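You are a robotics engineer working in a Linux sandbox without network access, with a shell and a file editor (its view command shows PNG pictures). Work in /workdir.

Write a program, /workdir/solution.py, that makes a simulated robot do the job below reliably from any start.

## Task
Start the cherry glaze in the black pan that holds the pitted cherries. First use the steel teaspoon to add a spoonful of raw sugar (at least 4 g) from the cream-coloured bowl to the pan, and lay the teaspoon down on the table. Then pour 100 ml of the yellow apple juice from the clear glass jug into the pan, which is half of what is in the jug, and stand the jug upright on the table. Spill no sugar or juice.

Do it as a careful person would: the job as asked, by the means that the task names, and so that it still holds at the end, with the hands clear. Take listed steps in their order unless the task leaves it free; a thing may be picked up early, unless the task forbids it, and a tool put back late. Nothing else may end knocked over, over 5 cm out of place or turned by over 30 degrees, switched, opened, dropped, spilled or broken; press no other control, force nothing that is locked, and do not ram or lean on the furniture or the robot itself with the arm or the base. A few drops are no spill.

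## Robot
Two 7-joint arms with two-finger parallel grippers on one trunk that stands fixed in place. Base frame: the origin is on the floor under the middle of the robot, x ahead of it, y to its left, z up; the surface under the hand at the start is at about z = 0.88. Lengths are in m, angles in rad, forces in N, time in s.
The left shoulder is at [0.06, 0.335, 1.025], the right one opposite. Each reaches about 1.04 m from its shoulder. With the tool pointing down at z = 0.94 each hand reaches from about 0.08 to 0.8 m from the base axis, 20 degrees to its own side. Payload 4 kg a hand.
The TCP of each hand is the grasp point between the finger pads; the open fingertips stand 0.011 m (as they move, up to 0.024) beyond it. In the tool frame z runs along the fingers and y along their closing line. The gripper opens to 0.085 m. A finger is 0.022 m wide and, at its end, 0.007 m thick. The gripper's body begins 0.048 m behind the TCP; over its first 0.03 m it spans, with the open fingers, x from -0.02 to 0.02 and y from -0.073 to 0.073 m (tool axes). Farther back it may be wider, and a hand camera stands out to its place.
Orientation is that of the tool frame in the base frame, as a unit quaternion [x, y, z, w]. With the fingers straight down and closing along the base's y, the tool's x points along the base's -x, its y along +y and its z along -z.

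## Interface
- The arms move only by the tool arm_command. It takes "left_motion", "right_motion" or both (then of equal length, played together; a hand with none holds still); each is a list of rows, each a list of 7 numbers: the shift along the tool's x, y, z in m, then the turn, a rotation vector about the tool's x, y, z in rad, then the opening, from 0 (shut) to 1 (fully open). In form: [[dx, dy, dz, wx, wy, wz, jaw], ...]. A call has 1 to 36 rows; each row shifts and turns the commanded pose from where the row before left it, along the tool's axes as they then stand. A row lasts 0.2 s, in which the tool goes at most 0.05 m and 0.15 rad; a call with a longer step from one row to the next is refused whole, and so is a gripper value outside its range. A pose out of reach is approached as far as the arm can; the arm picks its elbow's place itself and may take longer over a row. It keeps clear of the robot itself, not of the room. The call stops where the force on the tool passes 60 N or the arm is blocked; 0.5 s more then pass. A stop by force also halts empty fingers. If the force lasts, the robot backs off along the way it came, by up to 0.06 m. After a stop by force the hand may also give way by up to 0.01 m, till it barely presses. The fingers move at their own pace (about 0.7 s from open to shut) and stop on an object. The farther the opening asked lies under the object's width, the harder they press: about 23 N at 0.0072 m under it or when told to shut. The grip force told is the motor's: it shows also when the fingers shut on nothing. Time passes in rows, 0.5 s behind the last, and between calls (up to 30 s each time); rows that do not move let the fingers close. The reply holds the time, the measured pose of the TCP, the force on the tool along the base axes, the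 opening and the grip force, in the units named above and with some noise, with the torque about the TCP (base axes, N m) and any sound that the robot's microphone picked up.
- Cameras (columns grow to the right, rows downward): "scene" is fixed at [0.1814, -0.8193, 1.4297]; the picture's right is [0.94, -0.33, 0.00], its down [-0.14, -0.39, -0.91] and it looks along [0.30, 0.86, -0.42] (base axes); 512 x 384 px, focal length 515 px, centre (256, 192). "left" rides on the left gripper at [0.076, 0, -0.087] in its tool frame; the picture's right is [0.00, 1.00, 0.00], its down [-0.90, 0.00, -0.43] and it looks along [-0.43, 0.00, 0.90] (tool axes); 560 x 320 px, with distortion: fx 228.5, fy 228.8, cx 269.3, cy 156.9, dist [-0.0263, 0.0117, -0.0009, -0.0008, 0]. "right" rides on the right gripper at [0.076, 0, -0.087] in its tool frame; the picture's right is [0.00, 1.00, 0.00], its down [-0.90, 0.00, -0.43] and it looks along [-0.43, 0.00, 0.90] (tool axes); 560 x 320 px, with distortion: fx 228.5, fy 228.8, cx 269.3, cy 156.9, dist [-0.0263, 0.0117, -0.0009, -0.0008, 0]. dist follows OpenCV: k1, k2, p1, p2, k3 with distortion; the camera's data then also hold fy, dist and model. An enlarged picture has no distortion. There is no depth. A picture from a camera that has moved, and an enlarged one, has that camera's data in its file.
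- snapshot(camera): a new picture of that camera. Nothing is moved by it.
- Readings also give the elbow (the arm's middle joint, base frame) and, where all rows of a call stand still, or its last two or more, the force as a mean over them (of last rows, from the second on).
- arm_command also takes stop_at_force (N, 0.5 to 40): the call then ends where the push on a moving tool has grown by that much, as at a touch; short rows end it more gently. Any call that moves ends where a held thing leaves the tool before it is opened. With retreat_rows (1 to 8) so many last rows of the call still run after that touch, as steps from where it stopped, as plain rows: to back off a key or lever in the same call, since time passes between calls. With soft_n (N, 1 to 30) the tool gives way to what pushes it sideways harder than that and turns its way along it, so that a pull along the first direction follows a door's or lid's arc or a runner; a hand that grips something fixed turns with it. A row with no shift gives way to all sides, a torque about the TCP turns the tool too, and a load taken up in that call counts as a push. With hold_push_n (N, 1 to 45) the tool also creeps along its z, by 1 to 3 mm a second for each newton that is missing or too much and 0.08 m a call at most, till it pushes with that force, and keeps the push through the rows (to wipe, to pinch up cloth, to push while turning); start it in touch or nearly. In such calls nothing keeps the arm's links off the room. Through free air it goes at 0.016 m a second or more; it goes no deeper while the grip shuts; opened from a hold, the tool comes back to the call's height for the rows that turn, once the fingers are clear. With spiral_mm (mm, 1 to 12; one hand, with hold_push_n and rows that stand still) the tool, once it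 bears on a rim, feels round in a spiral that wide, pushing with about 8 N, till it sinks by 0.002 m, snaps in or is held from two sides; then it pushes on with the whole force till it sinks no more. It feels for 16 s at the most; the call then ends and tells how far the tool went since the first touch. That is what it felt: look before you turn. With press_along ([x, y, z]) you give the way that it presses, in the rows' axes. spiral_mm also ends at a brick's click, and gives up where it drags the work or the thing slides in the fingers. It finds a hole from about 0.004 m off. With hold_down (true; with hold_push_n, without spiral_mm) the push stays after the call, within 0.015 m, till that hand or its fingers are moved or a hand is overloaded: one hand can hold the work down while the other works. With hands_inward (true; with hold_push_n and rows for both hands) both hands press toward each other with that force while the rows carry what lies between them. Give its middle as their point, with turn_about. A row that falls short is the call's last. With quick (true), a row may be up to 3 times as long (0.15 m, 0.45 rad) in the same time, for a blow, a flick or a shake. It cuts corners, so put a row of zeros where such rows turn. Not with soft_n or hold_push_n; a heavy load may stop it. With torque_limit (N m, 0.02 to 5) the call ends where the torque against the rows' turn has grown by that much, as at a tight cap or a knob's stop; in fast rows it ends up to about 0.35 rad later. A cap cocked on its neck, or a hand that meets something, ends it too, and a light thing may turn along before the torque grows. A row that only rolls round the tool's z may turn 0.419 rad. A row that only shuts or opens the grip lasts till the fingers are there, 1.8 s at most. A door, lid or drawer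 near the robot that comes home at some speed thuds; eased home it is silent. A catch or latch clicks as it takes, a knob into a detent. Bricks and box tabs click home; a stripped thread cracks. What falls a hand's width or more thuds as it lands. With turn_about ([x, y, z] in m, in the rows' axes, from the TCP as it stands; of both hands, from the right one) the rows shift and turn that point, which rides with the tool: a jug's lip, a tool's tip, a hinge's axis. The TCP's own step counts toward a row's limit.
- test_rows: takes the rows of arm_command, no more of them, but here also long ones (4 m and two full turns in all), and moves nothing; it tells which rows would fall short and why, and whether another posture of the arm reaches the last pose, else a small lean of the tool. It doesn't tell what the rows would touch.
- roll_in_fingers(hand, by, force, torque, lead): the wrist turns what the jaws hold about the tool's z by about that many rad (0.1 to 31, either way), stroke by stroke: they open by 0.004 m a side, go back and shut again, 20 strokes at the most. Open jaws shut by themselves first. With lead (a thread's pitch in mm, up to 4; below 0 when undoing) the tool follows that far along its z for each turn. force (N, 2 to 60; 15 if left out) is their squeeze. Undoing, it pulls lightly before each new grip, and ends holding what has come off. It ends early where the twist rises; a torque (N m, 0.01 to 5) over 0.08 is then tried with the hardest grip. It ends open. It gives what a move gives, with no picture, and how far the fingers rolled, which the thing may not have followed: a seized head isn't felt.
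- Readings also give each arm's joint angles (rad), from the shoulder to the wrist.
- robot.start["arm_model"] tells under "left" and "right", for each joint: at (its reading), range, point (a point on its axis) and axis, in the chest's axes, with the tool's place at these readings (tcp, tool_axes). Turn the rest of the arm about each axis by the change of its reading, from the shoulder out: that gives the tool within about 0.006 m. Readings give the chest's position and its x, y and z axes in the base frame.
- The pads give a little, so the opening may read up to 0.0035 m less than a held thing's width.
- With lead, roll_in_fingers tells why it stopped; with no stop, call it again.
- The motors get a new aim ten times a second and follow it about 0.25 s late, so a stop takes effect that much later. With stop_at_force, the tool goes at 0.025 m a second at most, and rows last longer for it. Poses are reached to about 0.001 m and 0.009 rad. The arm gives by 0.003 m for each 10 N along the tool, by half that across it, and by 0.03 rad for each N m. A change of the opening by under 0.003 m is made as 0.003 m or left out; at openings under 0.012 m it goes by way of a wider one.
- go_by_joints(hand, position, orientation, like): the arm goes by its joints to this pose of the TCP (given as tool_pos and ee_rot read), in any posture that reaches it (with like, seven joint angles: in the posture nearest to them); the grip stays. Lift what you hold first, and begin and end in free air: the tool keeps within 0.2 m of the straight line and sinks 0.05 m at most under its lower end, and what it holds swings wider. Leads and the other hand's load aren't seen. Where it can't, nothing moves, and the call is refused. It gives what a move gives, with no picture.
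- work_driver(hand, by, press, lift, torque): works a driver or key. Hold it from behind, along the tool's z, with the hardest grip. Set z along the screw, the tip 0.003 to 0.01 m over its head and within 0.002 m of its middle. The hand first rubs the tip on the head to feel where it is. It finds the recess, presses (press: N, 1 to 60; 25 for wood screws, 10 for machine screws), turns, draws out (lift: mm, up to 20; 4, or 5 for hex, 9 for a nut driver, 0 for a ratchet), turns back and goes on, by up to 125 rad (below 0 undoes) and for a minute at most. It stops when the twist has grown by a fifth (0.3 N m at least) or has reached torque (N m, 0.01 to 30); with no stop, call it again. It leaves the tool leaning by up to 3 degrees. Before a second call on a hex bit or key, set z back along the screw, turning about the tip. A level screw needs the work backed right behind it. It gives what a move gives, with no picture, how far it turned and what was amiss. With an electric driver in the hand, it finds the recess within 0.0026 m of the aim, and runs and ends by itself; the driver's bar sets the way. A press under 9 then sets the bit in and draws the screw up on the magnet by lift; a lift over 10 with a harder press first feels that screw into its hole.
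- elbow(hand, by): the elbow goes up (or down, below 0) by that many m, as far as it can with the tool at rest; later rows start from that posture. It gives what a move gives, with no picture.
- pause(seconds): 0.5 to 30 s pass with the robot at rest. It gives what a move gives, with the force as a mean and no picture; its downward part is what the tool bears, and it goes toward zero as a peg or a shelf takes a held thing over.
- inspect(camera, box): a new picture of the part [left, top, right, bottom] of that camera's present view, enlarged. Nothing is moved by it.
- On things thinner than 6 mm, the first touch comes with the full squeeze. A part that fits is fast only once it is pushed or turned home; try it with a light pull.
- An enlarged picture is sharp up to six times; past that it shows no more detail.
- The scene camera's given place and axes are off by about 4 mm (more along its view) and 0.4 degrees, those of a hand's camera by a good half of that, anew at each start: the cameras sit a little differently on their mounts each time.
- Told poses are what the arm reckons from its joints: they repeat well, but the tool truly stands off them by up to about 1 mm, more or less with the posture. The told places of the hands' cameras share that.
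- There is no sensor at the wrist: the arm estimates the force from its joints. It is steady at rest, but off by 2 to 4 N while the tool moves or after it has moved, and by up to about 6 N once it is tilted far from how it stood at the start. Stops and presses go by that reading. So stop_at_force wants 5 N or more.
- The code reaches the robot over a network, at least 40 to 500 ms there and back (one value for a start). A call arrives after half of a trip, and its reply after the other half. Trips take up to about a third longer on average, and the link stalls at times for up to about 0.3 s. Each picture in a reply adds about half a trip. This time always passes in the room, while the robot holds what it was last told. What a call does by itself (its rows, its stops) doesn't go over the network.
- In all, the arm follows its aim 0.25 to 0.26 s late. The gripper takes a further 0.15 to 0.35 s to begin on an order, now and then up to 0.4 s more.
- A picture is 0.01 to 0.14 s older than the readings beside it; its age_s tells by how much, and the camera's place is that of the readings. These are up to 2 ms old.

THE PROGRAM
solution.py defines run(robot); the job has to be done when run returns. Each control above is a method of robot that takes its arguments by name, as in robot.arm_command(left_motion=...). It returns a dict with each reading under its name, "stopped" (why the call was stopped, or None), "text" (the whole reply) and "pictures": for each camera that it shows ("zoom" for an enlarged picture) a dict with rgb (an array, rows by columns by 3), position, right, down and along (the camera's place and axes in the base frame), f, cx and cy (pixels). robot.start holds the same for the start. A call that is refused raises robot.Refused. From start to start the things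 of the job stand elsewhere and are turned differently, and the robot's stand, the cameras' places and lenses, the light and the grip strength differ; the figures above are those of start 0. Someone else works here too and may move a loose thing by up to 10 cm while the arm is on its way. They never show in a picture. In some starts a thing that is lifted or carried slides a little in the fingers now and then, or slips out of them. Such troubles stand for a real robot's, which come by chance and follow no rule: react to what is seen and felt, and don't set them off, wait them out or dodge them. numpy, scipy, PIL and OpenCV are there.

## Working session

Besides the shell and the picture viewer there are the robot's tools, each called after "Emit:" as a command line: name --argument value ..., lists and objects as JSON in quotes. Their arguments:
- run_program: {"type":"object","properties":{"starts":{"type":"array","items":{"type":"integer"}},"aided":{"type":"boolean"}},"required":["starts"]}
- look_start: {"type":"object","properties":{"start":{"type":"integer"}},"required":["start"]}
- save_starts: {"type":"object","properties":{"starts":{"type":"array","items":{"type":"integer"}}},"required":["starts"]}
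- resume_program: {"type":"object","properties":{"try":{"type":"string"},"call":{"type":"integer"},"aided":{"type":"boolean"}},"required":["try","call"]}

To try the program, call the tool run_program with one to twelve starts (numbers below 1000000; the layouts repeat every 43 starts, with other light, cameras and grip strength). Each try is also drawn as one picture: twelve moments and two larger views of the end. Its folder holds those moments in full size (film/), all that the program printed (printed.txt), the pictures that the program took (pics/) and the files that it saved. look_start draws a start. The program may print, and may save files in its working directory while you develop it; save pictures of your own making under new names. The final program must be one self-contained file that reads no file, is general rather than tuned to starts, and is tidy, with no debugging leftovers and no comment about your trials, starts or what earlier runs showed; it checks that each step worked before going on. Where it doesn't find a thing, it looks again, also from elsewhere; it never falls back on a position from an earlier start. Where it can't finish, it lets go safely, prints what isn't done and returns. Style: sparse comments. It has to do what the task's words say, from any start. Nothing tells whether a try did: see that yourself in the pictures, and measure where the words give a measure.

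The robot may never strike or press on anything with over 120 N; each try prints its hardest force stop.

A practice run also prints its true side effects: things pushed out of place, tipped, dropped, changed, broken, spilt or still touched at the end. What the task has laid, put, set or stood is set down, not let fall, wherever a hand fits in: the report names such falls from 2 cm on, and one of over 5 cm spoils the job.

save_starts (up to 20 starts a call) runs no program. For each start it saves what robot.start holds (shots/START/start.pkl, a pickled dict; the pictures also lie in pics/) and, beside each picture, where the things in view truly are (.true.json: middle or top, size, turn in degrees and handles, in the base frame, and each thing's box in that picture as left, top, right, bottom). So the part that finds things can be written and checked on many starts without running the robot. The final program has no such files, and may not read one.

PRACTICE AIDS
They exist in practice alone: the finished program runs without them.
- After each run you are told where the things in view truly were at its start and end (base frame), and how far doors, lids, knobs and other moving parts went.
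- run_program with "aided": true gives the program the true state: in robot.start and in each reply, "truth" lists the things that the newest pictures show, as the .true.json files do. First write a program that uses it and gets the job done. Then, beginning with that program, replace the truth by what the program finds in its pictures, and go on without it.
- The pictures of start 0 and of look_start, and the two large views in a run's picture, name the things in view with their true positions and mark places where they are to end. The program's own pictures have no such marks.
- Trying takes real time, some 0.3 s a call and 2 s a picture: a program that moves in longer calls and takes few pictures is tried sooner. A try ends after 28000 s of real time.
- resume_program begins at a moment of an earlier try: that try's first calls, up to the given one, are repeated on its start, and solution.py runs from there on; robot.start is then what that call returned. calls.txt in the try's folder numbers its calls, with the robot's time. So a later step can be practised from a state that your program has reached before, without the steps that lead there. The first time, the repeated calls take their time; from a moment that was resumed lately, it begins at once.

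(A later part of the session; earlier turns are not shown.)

```bash
cd /workdir; cat dev/p1_find.py; cat dev/p2_jug.py
```

```text
def fit_outline(view, image, outline, guess, spans, prior=None):
    """Moves outline(params) -> (points, outward normals) onto the falling edges of an image.
    Returns the parameters and the share of the outline in sight that lies on an edge."""
    params = np.array(guess, float)
    for span in spans:
        points, normals = outline(params)
        steps = np.linspace(-1.3 * span, 1.3 * span, 53)
        values, seen = view.sample(image, points[:, None] + steps[:, None] * normals[:, None])
        drop = cv2.filter2D(values, -1, np.float32([[1, 2, 3, 3, 3, 0, -3, -3, -3, -2, -1]]) / 12)[:, 6:-6]
        good = seen.all(1) & (drop.max(1) > 0.1)
        if good.sum() < 8:
            return params, 0.0
        peak = np.maximum(drop - 0.8 * drop.max(1, keepdims=True), 0) + 1e-9
        peak *= np.abs(np.arange(41) - drop.argmax(1)[:, None]) <= 6
        edges = view.project(points + (peak @ steps[6:-6] / peak.sum(1))[:, None] * normals)
        along = view.project(points + 1e-4 * np.cross(UP, normals)) - view.project(points)
        across = along[:, ::-1] * [1, -1] / np.linalg.norm(along, axis=1, keepdims=True)
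        weight = np.minimum(drop.max(1) / np.median(drop.max(1)[good]), 1.0) * good
        start = params

        def misses(q):
            return ((view.project(outline(q)[0]) - edges) * across).sum(1)

        def costs(q):
            miss = misses(q)
            return np.r_[weight * miss / (1 + (miss / 0.7) ** 2) ** 0.35, prior(q) if prior else q - start]

        params = least_squares(costs, start, x_scale="jac", max_nfev=12).x
    close = np.abs(misses(params)) < 1 + 15 * np.linalg.norm(along, axis=1)
    return params, np.sum(good & close) / max(seen.all(1).sum(), 0.5 * len(points))


def silhouette(view, rings, places, count):
    """Outline of a round body of (radius, height) rings at (n, 2) places, in the plane of its first ring."""
    normals = heading(np.linspace(0, 2 * np.pi, count, endpoint=False))
    best = None
    for radius, height in rings:
        points = np.c_[places, np.full(len(places), TABLE + height)][:, None] + radius * normals
        points = view.eye + (points - view.eye) * (view.eye[2] - TABLE - rings[0][1]) / (view.eye[2] - TABLE - height)
        best = points if best is None else np.where(((points - best) * normals).sum(-1, keepdims=True) > 0, points, best)
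    return best, normals


def grid_of(near, pitch):
    low, high = ([0.25, -0.60], [0.90, 0.65]) if near is None else (near[:2] - 0.13, near[:2] + 0.13)
    return np.stack(np.meshgrid(*(np.arange(a, b, pitch) for a, b in zip(low, high)), indexing="ij"), -1)


def find_round(view, image, rings, near, contents=None):
    """Foot of the round body that the image marks, or None. contents: (image, radius, height) of what it holds."""
    radius = rings[0][0]
    margin = min(0.006, 0.12 * radius)
    places = grid_of(near, 0.005).reshape(-1, 2)
    feet = np.c_[places, np.full(len(places), TABLE + rings[0][1])]
    size = np.array(view.clear.shape[::-1])
    places = places[((view.project(feet) > -0.25 * size) & (view.project(feet) < 1.25 * size)).all(1)]
    if not len(places):
        return None
    points, normals = silhouette(view, rings, places, 24)
    inner, seen = view.sample(image, points - margin * normals)
    outer, seen_too = view.sample(image, points + margin * normals)
    seen &= seen_too
    score = ((inner - outer) * seen).sum(1) / np.maximum(seen.sum(1), 14)
    if contents is not None:
        spots = np.c_[places, np.full(len(places), TABLE + contents[2])][:, None] + contents[1] * normals
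        score *= ramp(view.sample(contents[0], spots)[0].mean(1), 0.1, 0.3)

    def outline(q):
        points, normals = silhouette(view, rings, q[None, :2], 96)
        return points[0] + q[2] * normals, normals

    place, share = fit_outline(view, image, outline, [*places[score.argmax()], 0], (1.5 * margin, margin),
                               lambda q: [1000 * q[2]])
    DBG.append((round(float(score.max()), 2), round(float(share), 2)))
    return on_table(place) if score.max() > 0.5 and share > 0.45 else None


def find_pan(view, near=None):
    black = np.maximum(ramp(-view.light, 0.6, 1.6), ramp(view.blue, 0.3, 0.8) * ramp(-view.light, -0.4, 0.0))
    return find_round(view, black, [(PAN_R, PAN_H), (0.100, 0.008)], near)


def sugar(view):
    green, blue = cv2.blur(view.green, (3, 3)), cv2.blur(view.blue, (3, 3))
    return (green > 0.07) & (green < 0.24) & (blue > -0.1) & (blue < 0.48) & (view.light > -0.9)


def find_bowl(view, near=None):
    cream = ramp(view.green, 0.08, 0.22) * ramp(view.blue, 0.15, 0.5) * ramp(-view.blue, -1.05, -0.85) * ramp(view.light, -0.2, 0.2)
    return find_round(view, cream, [(BOWL_R, BOWL_H)], near, (sugar(view), 0.025, 0.025))


def juice_top(view):
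    return ramp(view.green, 0.15, 0.3) * ramp(-view.green, -0.62, -0.5) * ramp(-view.blue, -1.05, -0.85) * ramp(view.light, 0.2, 0.65)


def find_juice(view, near=None, ml=JUG_ML):
    return find_round(view, juice_top(view), [(JUG_INSIDE[0, 1], JUG_INSIDE[0, 0] + ml / ML_PER_M)], near)


def spoon_outline(middle, R):
    u = np.r_[np.arange(-0.068, 0.024, 0.004), np.arange(0.024, 0.0699, 0.002)]
    slope = (np.interp(u + 1e-3, *SPOON.T[:2]) - np.interp(u - 1e-3, *SPOON.T[:2])) / 2e-3
    points = np.c_[u, np.interp(u, *SPOON.T[:2]), np.interp(u, *SPOON.T[::2])]
    normals = np.c_[-slope, np.ones_like(u), 0 * u] / np.hypot(1, slope)[:, None]
    points = np.r_[points, points * [1, -1, 1], SPOON[[0, -1]] * [1, 0, 1]]
    normals = np.r_[normals, normals * [1, -1, 1], [[-1, 0, 0], [1, 0, 0]]]
    return middle + points @ R.T, normals @ R.T


def steel(view):
    return np.maximum(ramp(view.blue, 0.2, 0.65), ramp(view.green, 0.12, 0.32))


def find_spoon(view, near=None):
    """Middle and heading of the teaspoon on the table, or None."""
    pitch, image = 0.002, steel(view)
    grid = grid_of(near, pitch)
    grid = np.pad(grid, ((40, 40), (40, 40), (0, 0)), "reflect", reflect_type="odd")
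    plan, seen = view.sample(image, np.dstack([grid, np.full(grid.shape[:2], TABLE + 0.008)]))
    plan = np.where(seen, plan, 0.5).astype(np.float32)
    x, y = np.mgrid[-40:41, -40:41] * pitch
    best = (0.0,)
    for yaw in rad(np.arange(0, 360, 5)):
        u, v = x * np.cos(yaw) + y * np.sin(yaw), y * np.cos(yaw) - x * np.sin(yaw)
        gap = np.maximum(np.abs(v) - np.interp(u, *SPOON.T[:2]), np.abs(u) - 0.07)
        inner, outer = (gap < 0) * np.where(u < 0.024, 1.5, 1.0), (gap > 0.003) & (gap < 0.009)
        score = cv2.matchTemplate(plan, np.float32(inner / inner.sum() - outer / outer.sum()), cv2.TM_CCORR)
        i, j = np.unravel_index(score.argmax(), score.shape)
        best = max(best, (score[i, j], *grid[i + 40, j + 40], yaw))
    if best[0] < 0.64:
        return None
    pose, share = fit_outline(view, image, lambda q: spoon_outline(on_table(q), rz(q[2])), best[1:], (0.005, 0.003))
    DBG.append((round(float(best[0]), 2), round(float(share), 2)))
    return (on_table(pose), pose[2]) if share > 0.5 else None


def spoon_in_hand(view, middle, R):
    """Shift of the held spoon's head and its turn (roll, pitch, yaw) from where it should be, or None."""
    def pose(q):
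        Q = R @ Rotation.from_rotvec(q[3:]).as_matrix()
        return middle + R @ (SPOON_GRIP + q[:3]) - Q @ SPOON_GRIP, Q

    q, share = fit_outline(view, steel(view), lambda q: spoon_outline(*pose(q)), np.zeros(6), (0.005, 0.002, 0.0015),
                           lambda q: q / [0.004, 0.003, 0.002, 0.3, 0.1, 0.05])
    now, Q = pose(q)
    return (now - middle + (Q - R) @ SPOON_HEAD, q[3:]) if share > 0.5 else None


def spoon_load(view, middle, R):
    """Share of the spoon's head that sugar covers."""
    u, v = np.mgrid[0.028:0.068:0.0005, -0.014:0.0141:0.0005]
    covered, seen = view.sample(sugar(view), middle + np.dstack([u, v, 0 * u + SPOON_HEAD[2]]) @ R.T)
    inside = seen & (np.abs(v) < np.interp(u, *SPOON.T[:2]) - 0.0015)
    return covered[inside].sum() / max(inside.sum(), 1)


def find_clear_spot(views, spoon, yaw):
    """A spot of bare table near the spoon with room to turn it."""
    grid = grid_of(None, 0.005)
    along = np.clip((grid - spoon[:2]) @ heading(yaw)[:2], -0.07, 0.07)
    bare = np.linalg.norm(grid - spoon[:2] - along[..., None] * heading(yaw)[:2], axis=-1) < 0.03
    for view in views:
        wood = (np.abs(cv2.blur(view.green, (3, 3))) < 0.09) & (np.abs(cv2.blur(view.blue, (3, 3))) < 0.4) & (view.light > -0.9)
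        values, seen = view.sample(wood, np.dstack([grid, np.full(bare.shape, TABLE)]))
        bare |= seen & (values > 0.5)
    bare = np.pad(cv2.medianBlur(bare.astype(np.uint8), 5), 1)
    room = 0.005 * cv2.distanceTransform(bare, cv2.DIST_L2, 5)[1:-1, 1:-1]
    merit = 5 * np.minimum(room, 0.1) - np.linalg.norm(grid - spoon[:2], axis=-1)
    merit[(grid[..., 0] < 0.36) | (grid[..., 0] > 0.62) | (grid[..., 1] < 0.1) | (grid[..., 1] > 0.5)] = -1
    return on_table(grid[np.unravel_index(merit.argmax(), merit.shape)])


def find_pan_handle(views, pan):
    """Heading of the pan's steel handle, or None."""
    yaws, r = rad(np.arange(0, 360, 2)), np.linspace(0.17, 0.26, 16)
    line = pan + r[:, None] * heading(yaws)[:, None] + np.linspace(0.085, 0.102, 16)[:, None] * UP
    score = np.zeros(len(yaws))
    for view in views:
        (left, _), (on, seen), (right, _) = (view.sample(ramp(view.blue, 0.3, 0.8), line + s * heading(yaws + np.pi / 2)[:, None])
                                             for s in (0.028, 0, -0.028))
        score += (on * seen).mean(1) - (np.maximum(left, right) * seen).mean(1)
    return yaws[score.argmax()] if score.max() > 0.4 else None


def find_jug_handle(view, foot):
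    """Heading of the spout, from the glass handle opposite: seen from above, a faint bar with two edges."""
    yaws, r, side = rad(np.arange(0, 360, 2)), np.linspace(0.048, 0.070, 23), np.linspace(-0.012, 0.012, 49)
    line = foot - r[:, None] * heading(yaws)[:, None] + np.interp(r, [0.048, 0.058, 0.07], [0.117, 0.119, 0.112])[:, None] * UP
    spots = line[:, :, None] + side[:, None] * heading(yaws + np.pi / 2)[:, None, None]
    edges = 0
    for image in (view.light, view.blue):
        values, seen = (a.reshape(spots.shape[:3]) for a in view.sample(image, spots.reshape(-1, len(side), 3)))
        step = (values[..., 3:] - values[..., :-3]) * (seen[..., 3:] & seen[..., :-3])
        edges = edges + np.minimum(np.abs(step), 0.15).mean(1)
    at = (side[3:] + side[:-3]) / 2
    left, right = (edges[:, np.abs(at - s) < 0.0016].max(1) for s in (-0.0055, 0.0055))
    score = np.minimum(left, right) - edges[:, np.abs(at) > 0.009].mean(1)
    best = yaws[score.argmax()]
    rival = score[np.abs(wrap(yaws - best)) > rad(20)].max()
    DBG.append((round(float(score.max()), 2), round(float(rival), 2)))
    return best if score.max() > max(0.06, 1.3 * rival) else None


def juice_level(view, foot, ml):
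    """Foot of the standing jug and the height of its juice, from the size of the surface seen from above; or None."""
    normals = heading(np.linspace(0, 2 * np.pi, 120, endpoint=False))
    guess = on_table(foot, JUG_INSIDE[0, 0] + ml / ML_PER_M)
    top, share = fit_outline(view, juice_top(view), lambda q: (q + JUG_INSIDE[0, 1] * normals, normals), guess,
                             (0.014, 0.006, 0.003))
    return (on_table(top), top[2] - TABLE) if share > 0.7 else None


def juice_plane(tilt, ml):
    """Height of the juice's surface over the middle of the foot of a tilted jug."""
    z = np.linspace(JUG_INSIDE[0, 0], JUG_H, 131)
    r = np.interp(z, *JUG_INSIDE.T)
    heights = np.linspace(-0.04, 0.12, 81)
    x = np.clip((z * np.cos(tilt) - heights[:, None]) / max(np.sin(tilt), 0.05), -r, r)
    wet = r * r * np.arccos(x / r) - x * np.sqrt(r * r - x * x)
    return np.interp(ml, 1e6 * (wet[:, 1:] + wet[:, :-1]).sum(1) * (z[1] - z[0]) / 2, heights)


def juice_outline(foot, R, ml):
    """Edge of the juice's surface below the jug's neck."""
    up, (floor, radius), neck = R[2], JUG_INSIDE[0], 0.112
    tilt = np.arccos(min(up[2], 1.0))
    height, sin, cos = juice_plane(tilt, ml), max(np.sin(tilt), 0.01), np.cos(tilt)
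    back = max((height * sin - radius) / cos, (floor - height * cos) / sin)
    front = min((height * sin + radius) / cos, (neck - height * cos) / sin)
    ahead = np.cross([0, 1, 0], up)
    middle = height * up + ahead * (back + front) / 2
    turn = np.linspace(0, 2 * np.pi, 90, endpoint=False)[:, None]
    rays = np.cos(turn) * ahead * (front - back) / 2 + np.sin(turn) * np.cross(up, ahead) * radius
    reach = np.linspace(0, 1.6, 49)
    x, y, z = np.moveaxis(middle + reach[:, None] * rays[:, None], -1, 0)
    out = np.max([np.hypot(x, y) - np.interp(z, *JUG_INSIDE.T), floor - z, z - neck], 0)
    k, i = np.arange(len(rays)), np.maximum((out > 0).argmax(1), 1)
    reach = reach[i] - reach[1] * out[k, i] / (out[k, i] - out[k, i - 1])
    points = foot + (middle + reach[:, None] * rays) @ R.T
    normals = np.cross(np.roll(points, -1, 0) - np.roll(points, 1, 0), UP)
    return points, normals / np.linalg.norm(normals, axis=1, keepdims=True)


def jug_in_hand(view, foot, R, ml, doubt=0.001):
    """Pose of the held jug from the edge of the juice, which serves as a spirit level when it is tilted; or None."""
    def pose(q):
        Q = R @ ry(q[3])
        return foot + R @ (JUG_MIDDLE + q[:3]) - Q @ JUG_MIDDLE, Q

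    free = np.interp(np.arccos(min(R[2, 2], 1.0)), rad([10, 30, 45]), [0.002, 0.03, 0.15])
    q, share = fit_outline(view, juice_top(view), lambda q: juice_outline(*pose(q), ml + 1000 * q[4]), np.zeros(5),
                           (0.014, 0.006, 0.003), lambda q: q / [0.03, 0.03, 0.03, free, doubt / 1000])
    DBG.append((round(float(share), 2), round(1000 * q[4], 1)))
    return pose(q) if share > 0.6 else None


def tilt_leaving(ml):
    """Tilt at which the jug keeps so much juice behind its neck."""
    tilts = rad(np.arange(50.0, 90.0))
    z, r = JUG_INSIDE[3]
    depth = [juice_plane(t, ml) - (z * np.cos(t) - r * np.sin(t)) for t in tilts]
    return np.interp(NECK_DEPTH, depth, tilts)
```

```bash
cd /workdir; cat dev/lib0.py; cat dev/e12.py
```

```text
import numpy as np, cv2, pickle
from scipy.spatial.transform import Rotation as Rot
np.set_printoptions(precision=4, suppress=True, linewidth=160)
DOWN = np.diag([-1.0, 1.0, -1.0])
def rx(a): return Rot.from_rotvec([a,0,0]).as_matrix()
def ry(a): return Rot.from_rotvec([0,a,0]).as_matrix()
def rz(a): return Rot.from_rotvec([0,0,a]).as_matrix()
D=np.radians
class Bot:
    def __init__(s, robot):
        s.r=robot; s.last=robot.start; s.truth=robot.start.get('truth'); s.n=0
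        s.jaw={h:(1.0 if robot.start[h+'_opening']>0.08 else 0.0) for h in ('left','right')}
    def take(s, rep):
        if 'left_tool_pos' in rep: s.last=rep
        if rep.get('truth'): s.truth=rep['truth']
        return rep
    def pose(s,h): return np.array(s.last[h+'_tool_pos']), Rot.from_quat(s.last[h+'_ee_rot']).as_matrix()
    def rows(s,h,way,jaw=None,step=0.04,turn=0.12):
        p,R=s.pose(h); out=[]
        if jaw is not None: s.jaw[h]=jaw
        for q,Q in way:
            q=np.array(q,float); w=Rot.from_matrix(R.T@Q).as_rotvec()
            n=max(1,int(np.ceil(max(np.linalg.norm(q-p)/step,np.linalg.norm(w)/turn))))
            d=(q-p)/n; dR=Rot.from_rotvec(w/n).as_matrix()
            for i in range(n):
                out.append([*map(float,R.T@d),*map(float,w/n),s.jaw[h]]); R=R@dR
            p=q
        return out
    def play(s,h,rows,**kw):
        for i in range(0,len(rows),36):
            rep=s.take(s.r.arm_command(**{h+'_motion':rows[i:i+36]},**kw))
            if rep['stopped']: print('stopped',rep['stopped']); break
        return rep
    def go(s,h,p,R,jaw=None,step=0.04,turn=0.12,**kw):
        rep=s.play(h,s.rows(h,[(p,R)],jaw,step,turn),**kw)
        a,A=s.pose(h)
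        e=np.degrees(Rot.from_matrix(A@R.T).as_rotvec())
        if np.linalg.norm(a-p)>0.003 or np.linalg.norm(e)>1.5:
            print(h,'go',np.array(p),'err',a-p,e,'F',rep[h+'_ft_force'],'open',rep[h+'_opening'],'t',rep['time_s'],rep[h+'_joint angles'],[l for l in rep['text'].splitlines() if not l.startswith(('left_','right_','chest','time'))])
        return rep
    def save(s,name,rep):
        pickle.dump(rep,open(name+'.pkl','wb'))
def thing(truth,name):
    if isinstance(truth,dict):
        truth=truth.get('things',truth)
    for t in truth:
        if t['name']==name: return t
def project(c,P):
    P=np.atleast_2d(P)-c['position']; x=P@c['right']/(P@c['along']); y=P@c['down']/(P@c['along'])
    if 'dist' in c:
        k1,k2,p1,p2,k3=c['dist']; r=x*x+y*y; g=1+k1*r+k2*r*r+k3*r**3
        x,y=x*g+2*p1*x*y+p2*(r+2*x*x),y*g+p1*(r+2*y*y)+2*p2*x*y
    return np.stack([c['cx']+c['f']*x,c['cy']+c.get('fy',c['f'])*y],-1)
def box_of(c,P,r):
    P=np.array(P); u=project(c,P)[0]; s=c['f']*r/((P-c['position'])@c['along'])
    H,W=c['rgb'].shape[:2]
    return [int(max(0,u[0]-s)),int(max(0,u[1]-s)),int(min(W,u[0]+s)),int(min(H,u[1]+s))]
CAM=np.array([0.076,0,-0.087]); LOOK=np.array([-0.43,0,0.903])
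def view_pose(target,R,dist):
    return np.array(target)-R@(CAM+LOOK*dist)
Z0=0.88; FL=np.diag([1.,-1,-1])
LIP=np.array([0.051,0,0.134]); TIP=np.array([0.070,0,0.0095]); EDGE=np.array([0.058,-0.011,0.010])
LEAN=D(10); GU=-0.024
def run(robot):
    key=min(KEYS,key=lambda s:np.linalg.norm(np.array(KEYS[s])-robot.start['pictures']['scene']['position']))
    mode,off,psi,rate=VAR[key]; log=[]
    def say(*a): print(*a,file=open('log.txt','a'))
    b=Bot(robot); known={}
    def note(T):
        for t in T or []: known[t['name']]=t
    note(b.truth)
    def look(name,cam,target=None,r=None,**extra):
        rep=robot.snapshot(camera=cam); note(rep.get('truth'))
        d=dict(cam=rep['pictures'][cam],known=dict(known),truth=rep['truth'],seen=[t['name'] for t in rep['truth']],state={k:v for k,v in b.last.items() if k.startswith(('left','right','time'))},**extra)
        if target is not None:
            try: rep=robot.inspect(camera=cam,box=box_of(d['cam'],target,r)); d['zoom']=rep['pictures']['zoom']; d['ztruth']=rep['truth']
            except robot.Refused as e: say('refused',e)
        pickle.dump(d,open(name+'.pkl','wb')); return d
    def panc():
        t=known['black pan']; a=D(t['yaw']); return np.array([t['centre'][0]-0.095*np.cos(a),t['centre'][1]-0.095*np.sin(a),Z0])
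    def bowlc(): return np.array([*known['cream sugar bowl']['centre'][:2],Z0])
    def pol(T):
        C=np.array([t['centre'][:2] for t in T or [] if t['name']=='pitted cherry']).reshape(-1,2)-panc()[:2]
        return ' '.join('%d/%d'%p for p in sorted((int(np.degrees(np.arctan2(y,x))),int(1000*np.hypot(x,y))) for x,y in C))
    hd=lambda Q:(np.arctan2(Q[0,1],-Q[1,1])-D(147))%(2*np.pi)
    def swing(h,p,R,jaw=None,**kw):
        p0,R0=b.pose(h); a0=b.head; a1=hd(R); n=int(abs(a1-a0)/D(60))+1
        way=[(p0+(np.array(p)-p0)*k/n, rz((a1-a0)*(k/n-1))@(R if k==n else rz(a1+D(147))@FL)) for k in range(1,n+1)]
        b.head=a1
        b.play(h,b.rows(h,way,jaw,turn=0.14)); return b.go(h,p,R,**kw)
    b.head=D(33)
    b.go('right',[0.33,-0.48,1.20],rz(D(-45))@DOWN); look('r_park','right')
    h='left'
    b.go(h,[0.40,0.28,1.17],DOWN); look('l_survey',h)
    def grasp():
        sp=known['teaspoon']; S=np.array([*sp['centre'][:2],Z0]); y=(sp['yaw']-147)%360; RS=rz(D(147+np.clip(y,4,356))); Rg=RS@ry(-LEAN)@FL
        return S,RS,S+RS@[GU,0,0.011*np.sin(LEAN)]-Rg[:,2]*0.0235,Rg
    for k in range(4):
        S,RS,pg,Rg=grasp()
        swing(h,pg+[0,0,0.10],Rg,jaw=1.0); look('l_spoon_hi%d'%k,h,S,0.09)
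        if np.linalg.norm(grasp()[0]-S)>0.003: print('SPOON MOVED at hi',grasp()[0]-S); continue
        b.go(h,pg+[0,0,0.03],Rg,jaw=0.5); look('l_spoon_lo%d'%k,h)
        if np.linalg.norm(grasp()[0]-S)>0.003: print('SPOON MOVED at lo',grasp()[0]-S); b.go(h,pg+[0,0,0.10],Rg); continue
        break
    b.go(h,pg+[0,0,0.005],Rg,jaw=0.3); robot.pause(seconds=0.5)
    b.take(robot.arm_command(left_motion=b.rows(h,[(pg+[0,0,-0.005],Rg)],step=0.0006),stop_at_force=6))
    p,R=b.pose(h); say('touch',p-pg)
    b.go(h,p+[0,0,0.0008],Rg)
    b.jaw[h]=0; rep=b.play(h,[[0,0,0,0,0,0,0]]*3); say('grip',rep['left_opening'],rep['left_gripper_force'],rep['left_ft_force'])
    p,R=b.pose(h); pg=p; Rts=R.T@RS; pts=R.T@(S-p)
    def held(n,*a):
        d=look(n,h,*a,held=(pts,Rts)); p,R=b.pose(h); s=known['teaspoon']
        e=R@Rts; ex=p+R@(pts+Rts@[0,0,0.007]); o=(e.T@(np.array(s['centre'])-ex)*1000).round(1)
        (print if np.abs(o).max()>3 else say)(n,'t',b.last['time_s'],'seen' if 'teaspoon' in d['seen'] else 'UNSEEN','spoon off',o,'tilt',s['tilt'],round(np.degrees(np.arccos(min(1,e[2,2])))),'open',b.last['left_opening'])
    b.go(h,p+[0,0,0.10],Rg,step=0.02); held('l_held')
    def tool_for(tip,yaw,pitch,roll=0,pt=TIP):
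        Rs=rz(D(yaw))@ry(D(pitch))@rx(D(roll)); o=np.array(tip)-Rs@pt; Rt=Rs@Rts.T
        return o-Rt@pts,Rt
    sy=-105; d=np.array([np.cos(D(sy)),np.sin(D(sy)),0])
    def bp(x,z,pit): return tool_for(bowlc()+d*x+[0,0,z],sy,pit)
    B=bowlc(); swing(h,*bp(0.075,0.13,0)); held('l_bowl_hi')
    if np.linalg.norm(bowlc()-B)>0.003: print('BOWL MOVED',bowlc()-B)
    b.go(h,*bp(0.036,0.085,0)); B=bowlc(); held('l_bowl_mid')
    b.play(h,b.rows(h,[bp(-0.015,0.08,35)])); b.go(h,*bp(-0.022,0.048,55),step=0.02); held('l_bowl_lo')
    if np.linalg.norm(bowlc()-B)>0.003: print('BOWL MOVED',bowlc()-B); b.go(h,*bp(-0.015,0.09,35)); b.go(h,*bp(-0.022,0.048,55),step=0.02)
    B=bowlc()
    b.play(h,b.rows(h,[bp(-0.018,0.013,55),bp(0.006,0.010,38),bp(0.026,0.014,26),bp(0.034,0.028,14),bp(0.034,0.055,0),bp(0.034,0.085,0)],step=0.004,turn=0.05)); held('l_full'); say('bowl pushed',bowlc()-B)
    P=panc()
    b.go(h,*tool_for(P+d*0.03+[0,0,0.09],sy,0),step=0.01); held('l_pan')
    if np.linalg.norm(panc()-P)>0.003: print('PAN MOVED',panc()-P); P=panc(); b.go(h,*tool_for(P+d*0.03+[0,0,0.09],sy,0),step=0.01)
    if mode=='B':
        W=[(0.055,0.02,0.075,-95,3,8),(0.072,0.02,0.068,-90,8,16),(0.084,0.015,0.065,-90,10,22),(0.086,0.0,0.063,-90,18,35),(0.084,-0.015,0.063,-90,28,48),(0.080,-0.017,0.063,-92,42,62)]
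        b.play(h,b.rows(h,[tool_for(P+w[:3],*w[3:],pt=EDGE) for w in W],step=0.005,turn=0.04)); held('l_dump')
        b.play(h,b.rows(h,[tool_for(P+[0.05,-0.02,0.085],-100,20,30,EDGE)],step=0.03))
    else:
        b.play(h,b.rows(h,[tool_for(P+d*0.02+[0,0,0.055],-115,20),tool_for(P+[0,0,0.045],-130,45),tool_for(P+[0,0,0.045],-150,72)],step=0.01,turn=0.08)); held('l_dump')
        b.play(h,b.rows(h,[tool_for(P+[0,0,0.07],-130,40)],step=0.03))
    b.go(h,*tool_for(P+[0.0,-0.05,0.12],sy,0)); held('l_empty',P+[0.02,0,0.01],0.115)
    swing(h,pg+[0,0,0.10],Rg); held('l_back')
    b.go(h,pg+[0,0,0.004],Rg,step=0.02); robot.pause(seconds=0.5)
    b.take(robot.arm_command(left_motion=b.rows(h,[(pg+[0,0,-0.005],Rg)],step=0.0006),stop_at_force=6)); p,R=b.pose(h); say('lay touch',p-pg)
    b.jaw[h]=0.3; b.play(h,[[0,0,0,0,0,0,0.3]]*3)
    b.go(h,pg+[0,0,0.10],Rg,step=0.02); b.jaw[h]=1; b.play(h,[[0,0,0,0,0,0,1]]); look('l_laid',h)
    swing(h,[0.47,0.40,1.16],rx(D(-30))@DOWN); look('l_watch',h,P+[0,0,0.04],0.16)
    h='right'
    al=D(65); tip=(-0.0495,0.088)
    Rjt=np.array([[np.sin(al),0,np.cos(al)],[0,-1,0],[np.cos(al),0,-np.sin(al)]])
    pjt=np.array([tip[0],0,tip[1]])-Rjt[:,2]*0.024
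    def tool(o,R): return o+R@pjt,R@Rjt
    def bylip(l,psi,th):
        R=rz(D(psi))@ry(D(th)); return tool(np.array(l)-R@LIP,R)
    def jug():
        j=known['glass juice jug']; RJ=rz(D(j['yaw']+180)); return np.array([*j['centre'][:2],Z0])+RJ@[0.014,0,0],RJ
    b.go(h,[0.48,-0.34,1.16],rz(D(-60))@ry(D(5))@DOWN); look('r_survey',h,jug()[0]+[0,0,0.06],0.12)
    for k in range(4):
        J,RJ=jug(); pg,Rg=tool(J,RJ)
        b.go(h,pg-Rg[:,2]*0.12,Rg,jaw=0.8,step=0.03,turn=0.08); look('r_jug_hi%d'%k,h,J+[0,0,0.1],0.1)
        if np.linalg.norm(jug()[0]-J)>0.003: print('JUG MOVED at hi',jug()[0]-J); continue
        b.go(h,pg-Rg[:,2]*0.06,Rg,jaw=0.6,turn=0.08); look('r_jug_lo%d'%k,h)
        if np.linalg.norm(jug()[0]-J)>0.003: print('JUG MOVED at lo',jug()[0]-J); b.go(h,pg-Rg[:,2]*0.12,Rg); continue
        break
    b.go(h,pg,Rg,step=0.01)
    b.jaw[h]=0; rep=b.play(h,[[0,0,0,0,0,0,0]]*3); say('closed',rep[h+'_opening'],rep[h+'_gripper_force'])
    def obs(n,side=True):
        p,R=b.pose(h); Rj=R@Rjt.T; o=p-Rj@pjt
        if side: look('l_'+n,'left',o+Rj@[0,0,0.05],0.09,jug=(o,Rj))
        look('r_'+n,h,o+Rj@[0,0,0.04],0.065,jug=(o,Rj)); j=known['glass juice jug']
        e=(Rj.T@(np.array(j['centre'])-o-Rj@[-0.014,0,0.068])*1000).round(1)
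        (print if np.abs(e).max()>3.5 else say)(n,'t',b.last['time_s'],'jug off',e,'tilt',j['tilt'],round(np.degrees(np.arccos(min(1,Rj[2,2]))),1),'yaw',j['yaw'],b.last['right_opening'])
    def short(rows,n=9):
        for i in range(0,len(rows),n):
            try: b.play(h,rows[i:i+n])
            except robot.Refused as e: print('REFUSED',e); b.take(robot.pause(seconds=0.5))
    def wait(t):
        for _ in range(int(t/2)):
            try: b.take(robot.pause(seconds=2))
            except robot.Refused as e: print('REFUSED',e)
    def panview(n):
        d=look(n,'left',P+[0.01,0,0.02],0.16); say(n,b.last['time_s'],pol(d.get('ztruth')))
    obs('gripped',False)
    b.go(h,*tool(J+[0,0,0.05],RJ),step=0.008); robot.pause(seconds=1); obs('lev0')
    def at(f,th,z):
        l=P+[0,0,z]; l[:2]+=(1-f)*np.array([0.09,-0.15])+f*np.array(off); return bylip(l,100+(psi-100)*f,th)
    b.play(h,b.rows(h,[at(0,0,0.195),at(0.35,20,0.19),at(0.7,40,0.16)],step=0.012,turn=0.06)); obs('t40',False); look('l_t40','left',P+[0,0,0.04],0.16)
    if np.linalg.norm(panc()-P)>0.003: print('PAN MOVED',panc()-P); P=panc()
    b.play(h,b.rows(h,[at(1,55,0.132),at(1,62,0.115)],step=0.008,turn=0.05)); b.go(h,*at(1,62,0.115)); obs('t62',False)
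    if not DRY:
        last=77.5
        short(b.rows(h,[at(1,66,0.108)],turn=0.025)+[],9)
        short(b.rows(h,[at(1,74,0.092)],turn=rate)); obs('p74',False); look('l_p74','left',P+[0,0,0.06],0.14)
        short(b.rows(h,[at(1,last,0.083)],turn=rate)); obs('p78',False); wait(2); obs('pour',False); look('l_pour','left',P+[0,0,0.06],0.14)
        short(b.rows(h,[at(1,66,0.108),at(1,55,0.132)],step=0.012,turn=0.06))
    short(b.rows(h,[at(0.7,40,0.16),at(0.35,20,0.19),at(0,0,0.195),tool(J+[0,0,0.05],RJ)],step=0.025,turn=0.1)); wait(2); obs('lev1'); panview('l_pan1')
    b.go(h,*tool(J+[0,0,0.004],RJ),step=0.012)
    b.take(robot.arm_command(right_motion=b.rows(h,[tool(J+[0,0,-0.006],RJ)],step=0.0012),stop_at_force=6)); say('set',b.pose(h)[0]-pg)
    b.jaw[h]=0.6; b.play(h,[[0,0,0,0,0,0,0.6]]*2)
    rl=b.rows('left',[(P+[0.075,0.05,0.17],DOWN)],step=0.05); rr=b.rows(h,[(pg-Rg[:,2]*0.12,Rg)],step=0.03)
    b.play(h,rr); look('r_end',h,J+[0,0,0.1],0.1); b.play('left',rl); d=look('l_end','left',P+[0.03,0,0.01],0.12); print(key,VAR[key],b.last['time_s'],pol(d.get('ztruth')))
```

```bash
cd /workdir; cat dev/e13.py; cat dev/tp.py; cat dev/show.py; cat dev/data.py; cat dev/mk.py; ls runs | tail -30; ls runs | wc -l
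```

```text
Z0=0.88; LIP=np.array([0.051,0,0.134])
def run(robot):
    def say(*a): print(*a,file=open('log.txt','a'))
    b=Bot(robot); known={}; h='right'
    def note(T):
        for t in T or []: known[t['name']]=t
    note(b.truth)
    def look(name,cam,target=None,r=None,**extra):
        rep=robot.snapshot(camera=cam); note(rep.get('truth'))
        d=dict(cam=rep['pictures'][cam],known=dict(known),truth=rep['truth'],state={k:v for k,v in b.last.items() if k.startswith(('left','right','time'))},**extra)
        if target is not None:
            try: d['zoom']=robot.inspect(camera=cam,box=box_of(d['cam'],target,r))['pictures']['zoom']
            except robot.Refused as e: say('refused',e)
        pickle.dump(d,open(name+'.pkl','wb')); return d
    def panc():
        t=known['black pan']; a=D(t['yaw']); return np.array([t['centre'][0]-0.095*np.cos(a),t['centre'][1]-0.095*np.sin(a),Z0])
    key=min(KEYS,key=lambda s:np.linalg.norm(np.array(KEYS[s])-robot.start['pictures']['scene']['position']))
    al,tip=VAR[key]; print(VAR[key]); al=D(al)
    Rjt=np.array([[np.sin(al),0,np.cos(al)],[0,-1,0],[np.cos(al),0,-np.sin(al)]])
    pjt=np.array([tip[0],0,tip[1]])-Rjt[:,2]*0.024
    def tool(o,R): return o+R@pjt,R@Rjt
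    def jug():
        j=known['glass juice jug']; RJ=rz(D(j['yaw']+180)); return np.array([*j['centre'][:2],Z0])+RJ@[0.014,0,0],RJ
    def obs(n):
        p,R=b.pose(h); Rj=R@Rjt.T; o=p-Rj@pjt
        look('r_'+n,h,jug=(o,Rj)); j=known['glass juice jug']
        e=(Rj.T@(np.array(j['centre'])-o-Rj@[-0.014,0,0.068])*1000).round(0); dt=j['tilt']-np.degrees(np.arccos(min(1,Rj[2,2])))
        say(n,'t',b.last['time_s'],'off',e,'dtilt %.0f'%dt,b.last['right_opening'],b.last['right_ft_force'])
        res.append('%s:%d,%d,%d'%(n[1:],e[0],e[2],round(dt)) if np.abs(e).max()>3.5 or abs(dt)>2 else '.')
        return np.abs(e).max()<20 and (abs(dt)<6 or n[1:] not in ('lift','low')) and b.last['right_opening']>0.005
    P=panc(); res=[]
    def at(l,psi,th):
        R=rz(D(psi))@ry(D(th)); return tool(P+l-R@LIP,R)
    b.go('left',[0.42,0.40,1.16],DOWN)
    b.go(h,[0.48,-0.34,1.16],rz(D(-60))@ry(D(5))@DOWN); look('r_survey',h)
    for c in range(3):
        res.append('|')
        for k in range(4):
            J,RJ=jug(); pg,Rg=tool(J,RJ)
            b.go(h,pg-Rg[:,2]*0.065,Rg,jaw=0.6,step=0.03,turn=0.08); look('r_%djug_lo%d'%(c,k),h,J+[0,0,0.1],0.1)
            if np.linalg.norm(jug()[0]-J)<0.003: break
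            res.append('MOVED')
        b.go(h,pg,Rg,step=0.012)
        b.jaw[h]=0; rep=b.play(h,[[0,0,0,0,0,0,0]]*2); obs('%dgrip'%c)
        b.go(h,*tool(J+[0,0,0.015],RJ),step=0.005); ok=obs('%dlift'%c)
        way=[at([0.075,-0.10,0.152],105,0),at([0.03,-0.05,0.16],125,30),at([-0.03,-0.025,0.145],145,48),at([-0.05,-0.02,0.125],150,58)]
        steps=[('low',way[:1]),('t30',way[1:2]),('t48',way[2:3]),('t58',way[3:]),('w',[at([-0.05,-0.02,0.14],150,45),at([-0.05,-0.02,0.125],150,58)]),('b30',way[2:0:-1]),('b0',[way[0],tool(J+[0,0,0.015],RJ)])]
        for n,w in steps:
            if not ok: break
            rep=b.play(h,b.rows(h,w,step=0.012,turn=0.02 if n=='w' else 0.06)); ok=obs('%d%s'%(c,n))
            if not ok and n!='low': print(*res,'DROP'); return
        if ok or b.last['right_opening']>0.005:
            p,R=b.pose(h); b.take(robot.arm_command(right_motion=b.rows(h,[(p-[0,0,0.02],R)],step=0.0012),stop_at_force=6))
        b.jaw[h]=0.6; b.play(h,[[0,0,0,0,0,0,0.6]]*2); p,R=b.pose(h); b.go(h,p-R[:,2]*0.065,R,step=0.02); look('r_%dend'%c,h)
    print(*res)
import glob,time,sys,os
exec(open('dev/data.py').read()); DBG=[]
for f in sorted(glob.glob('dev/p[0-2]_*.py')): exec(open(f).read())
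np.set_printoptions(precision=1,suppress=True,linewidth=170)
def hand_of(st,h): return np.array(st[h+'_tool_pos']),Rotation.from_quat(st[h+'_ee_rot']).as_matrix(),st[h+'_opening']
_w={}
def load(f,key='cam'):
    d=pickle.load(open(f,'rb')); h='left' if os.path.basename(f)[0]=='l' else 'right'
    s=int(f.split('_start')[1].split('/')[0])
    if (s,h) not in _w: _w[s,h]=wood_colour(start(s)['pictures'][h]['rgb'])
    return d,View(d[key],_w[s,h],hand_of(d['state'],h))
def sview(s,h):
    S=start(s); c=S['pictures'][h]
    return View(c,wood_colour(c['rgb']),None if h=='scene' else hand_of(S,h))
def tr(s):
    K={}
    for c in ('scene','left','right'): K.update(truth_of(s,c))
    return places(K)
def rep(name,items,fn,key,yaw=False):
    E=[];bad=[];Q=[];t0=time.process_time()
    for tag,v,T,near in items:
        DBG.clear(); r=fn(v,near); q=DBG[-1] if DBG else (0,0)
        if r is None: bad.append((tag,'none',q)); continue
        p=r[0] if yaw else r; e=list((p[:2]-T[key])*1000)+([np.degrees(wrap(r[1]-T[key+'_yaw']))] if yaw else [])
        if np.abs(e).max()>20: bad.append((tag,np.round(e).tolist(),q))
        else: E.append(e); Q.append(q)
    E=np.array(E); Q=np.array(Q)
    print(name,'n',len(E),*(('mean',E.mean(0),'sd',E.std(0),'max',np.abs(E).max(0),'qmin',Q.min(0).tolist(),'qmed',np.median(Q,0).round(2).tolist()) if len(E) else ()),'t %.2f'%((time.process_time()-t0)/max(1,len(E)+len(bad))),'BAD',len(bad),bad[:6])
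def runs(pat,key=None,k='cam'):
    for f in sorted(glob.glob('runs/'+pat+'.pkl')):
        d,v=load(f,k); T=places(d['known']); yield f[5:-4].replace('start',''),v,T,(None if key is None else T[key]+[0.04,-0.03])
def shots(h,n=60):
    for s in range(n): yield s,sview(s,h),tr(s),None
import sys,pickle,cv2,numpy as np
# show.py out cols run:name[:z] ...
out=sys.argv[1]; cols=int(sys.argv[2]); ims=[]
for a in sys.argv[3:]:
    f,*z=a.split(':'); d=pickle.load(open(f+'.pkl','rb')); im=d['zoom' if z else 'cam']['rgb'][:,:,::-1]
    c=np.zeros((320,560,3),np.uint8); c[:min(320,im.shape[0]),:im.shape[1]]=im[:320,:560]
    cv2.putText(c,f[5:],(4,14),0,0.5,(0,255,255),1); ims.append(c)
while len(ims)%cols: ims.append(ims[0]*0)
cv2.imwrite(out,np.vstack([np.hstack(ims[i:i+cols]) for i in range(0,len(ims),cols)]))
import pickle,json,glob,numpy as np
def truth_of(s,cam='left'):
    T=json.load(open(f'shots/{s}/pics/000_{cam}.true.json')); T=T['things'] if isinstance(T,dict) else T
    return {t['name']:t for t in T}
def places(K):
    o={}
    if 'black pan' in K: t=K['black pan']; a=np.radians(t['yaw']); o['pan']=np.array(t['centre'][:2])-0.095*np.array([np.cos(a),np.sin(a)]); o['pan_yaw']=a
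    if 'cream sugar bowl' in K: o['bowl']=np.array(K['cream sugar bowl']['centre'][:2])
    if 'teaspoon' in K: o['spoon']=np.array(K['teaspoon']['centre'][:2]); o['spoon_yaw']=np.radians(K['teaspoon']['yaw'])
    if 'glass juice jug' in K: t=K['glass juice jug']; a=np.radians(t['yaw']+180); o['jug']=np.array(t['centre'][:2])+0.0115*np.array([np.cos(a),np.sin(a)]); o['jug_yaw']=a
    return o
def start(s): return pickle.load(open(f'shots/{s}/start.pkl','rb'))
import sys,pickle
V=eval(sys.argv[3])
K={s:[round(float(x),3) for x in pickle.load(open(f'shots/{s}/start.pkl','rb'))['pictures']['scene']['position']] for s in V}
open('solution.py','w').write(open('dev/lib0.py').read()+open(sys.argv[1]).read()+f'\nDRY={sys.argv[2]}\nKEYS={K}\nVAR={V}\n'); print(list(V))
021_start13
021_start19
021_start22
021_start24
021_start27
021_start28
021_start3
021_start36
021_start41
022_start13
022_start22
022_start27
022_start28
022_start36
022_start41
022_start44
022_start45
022_start46
022_start47
022_start5
022_start9
023_start13
023_start22
023_start27
023_start28
023_start36
023_start41
023_start5
023_start9
024_start0
76
```

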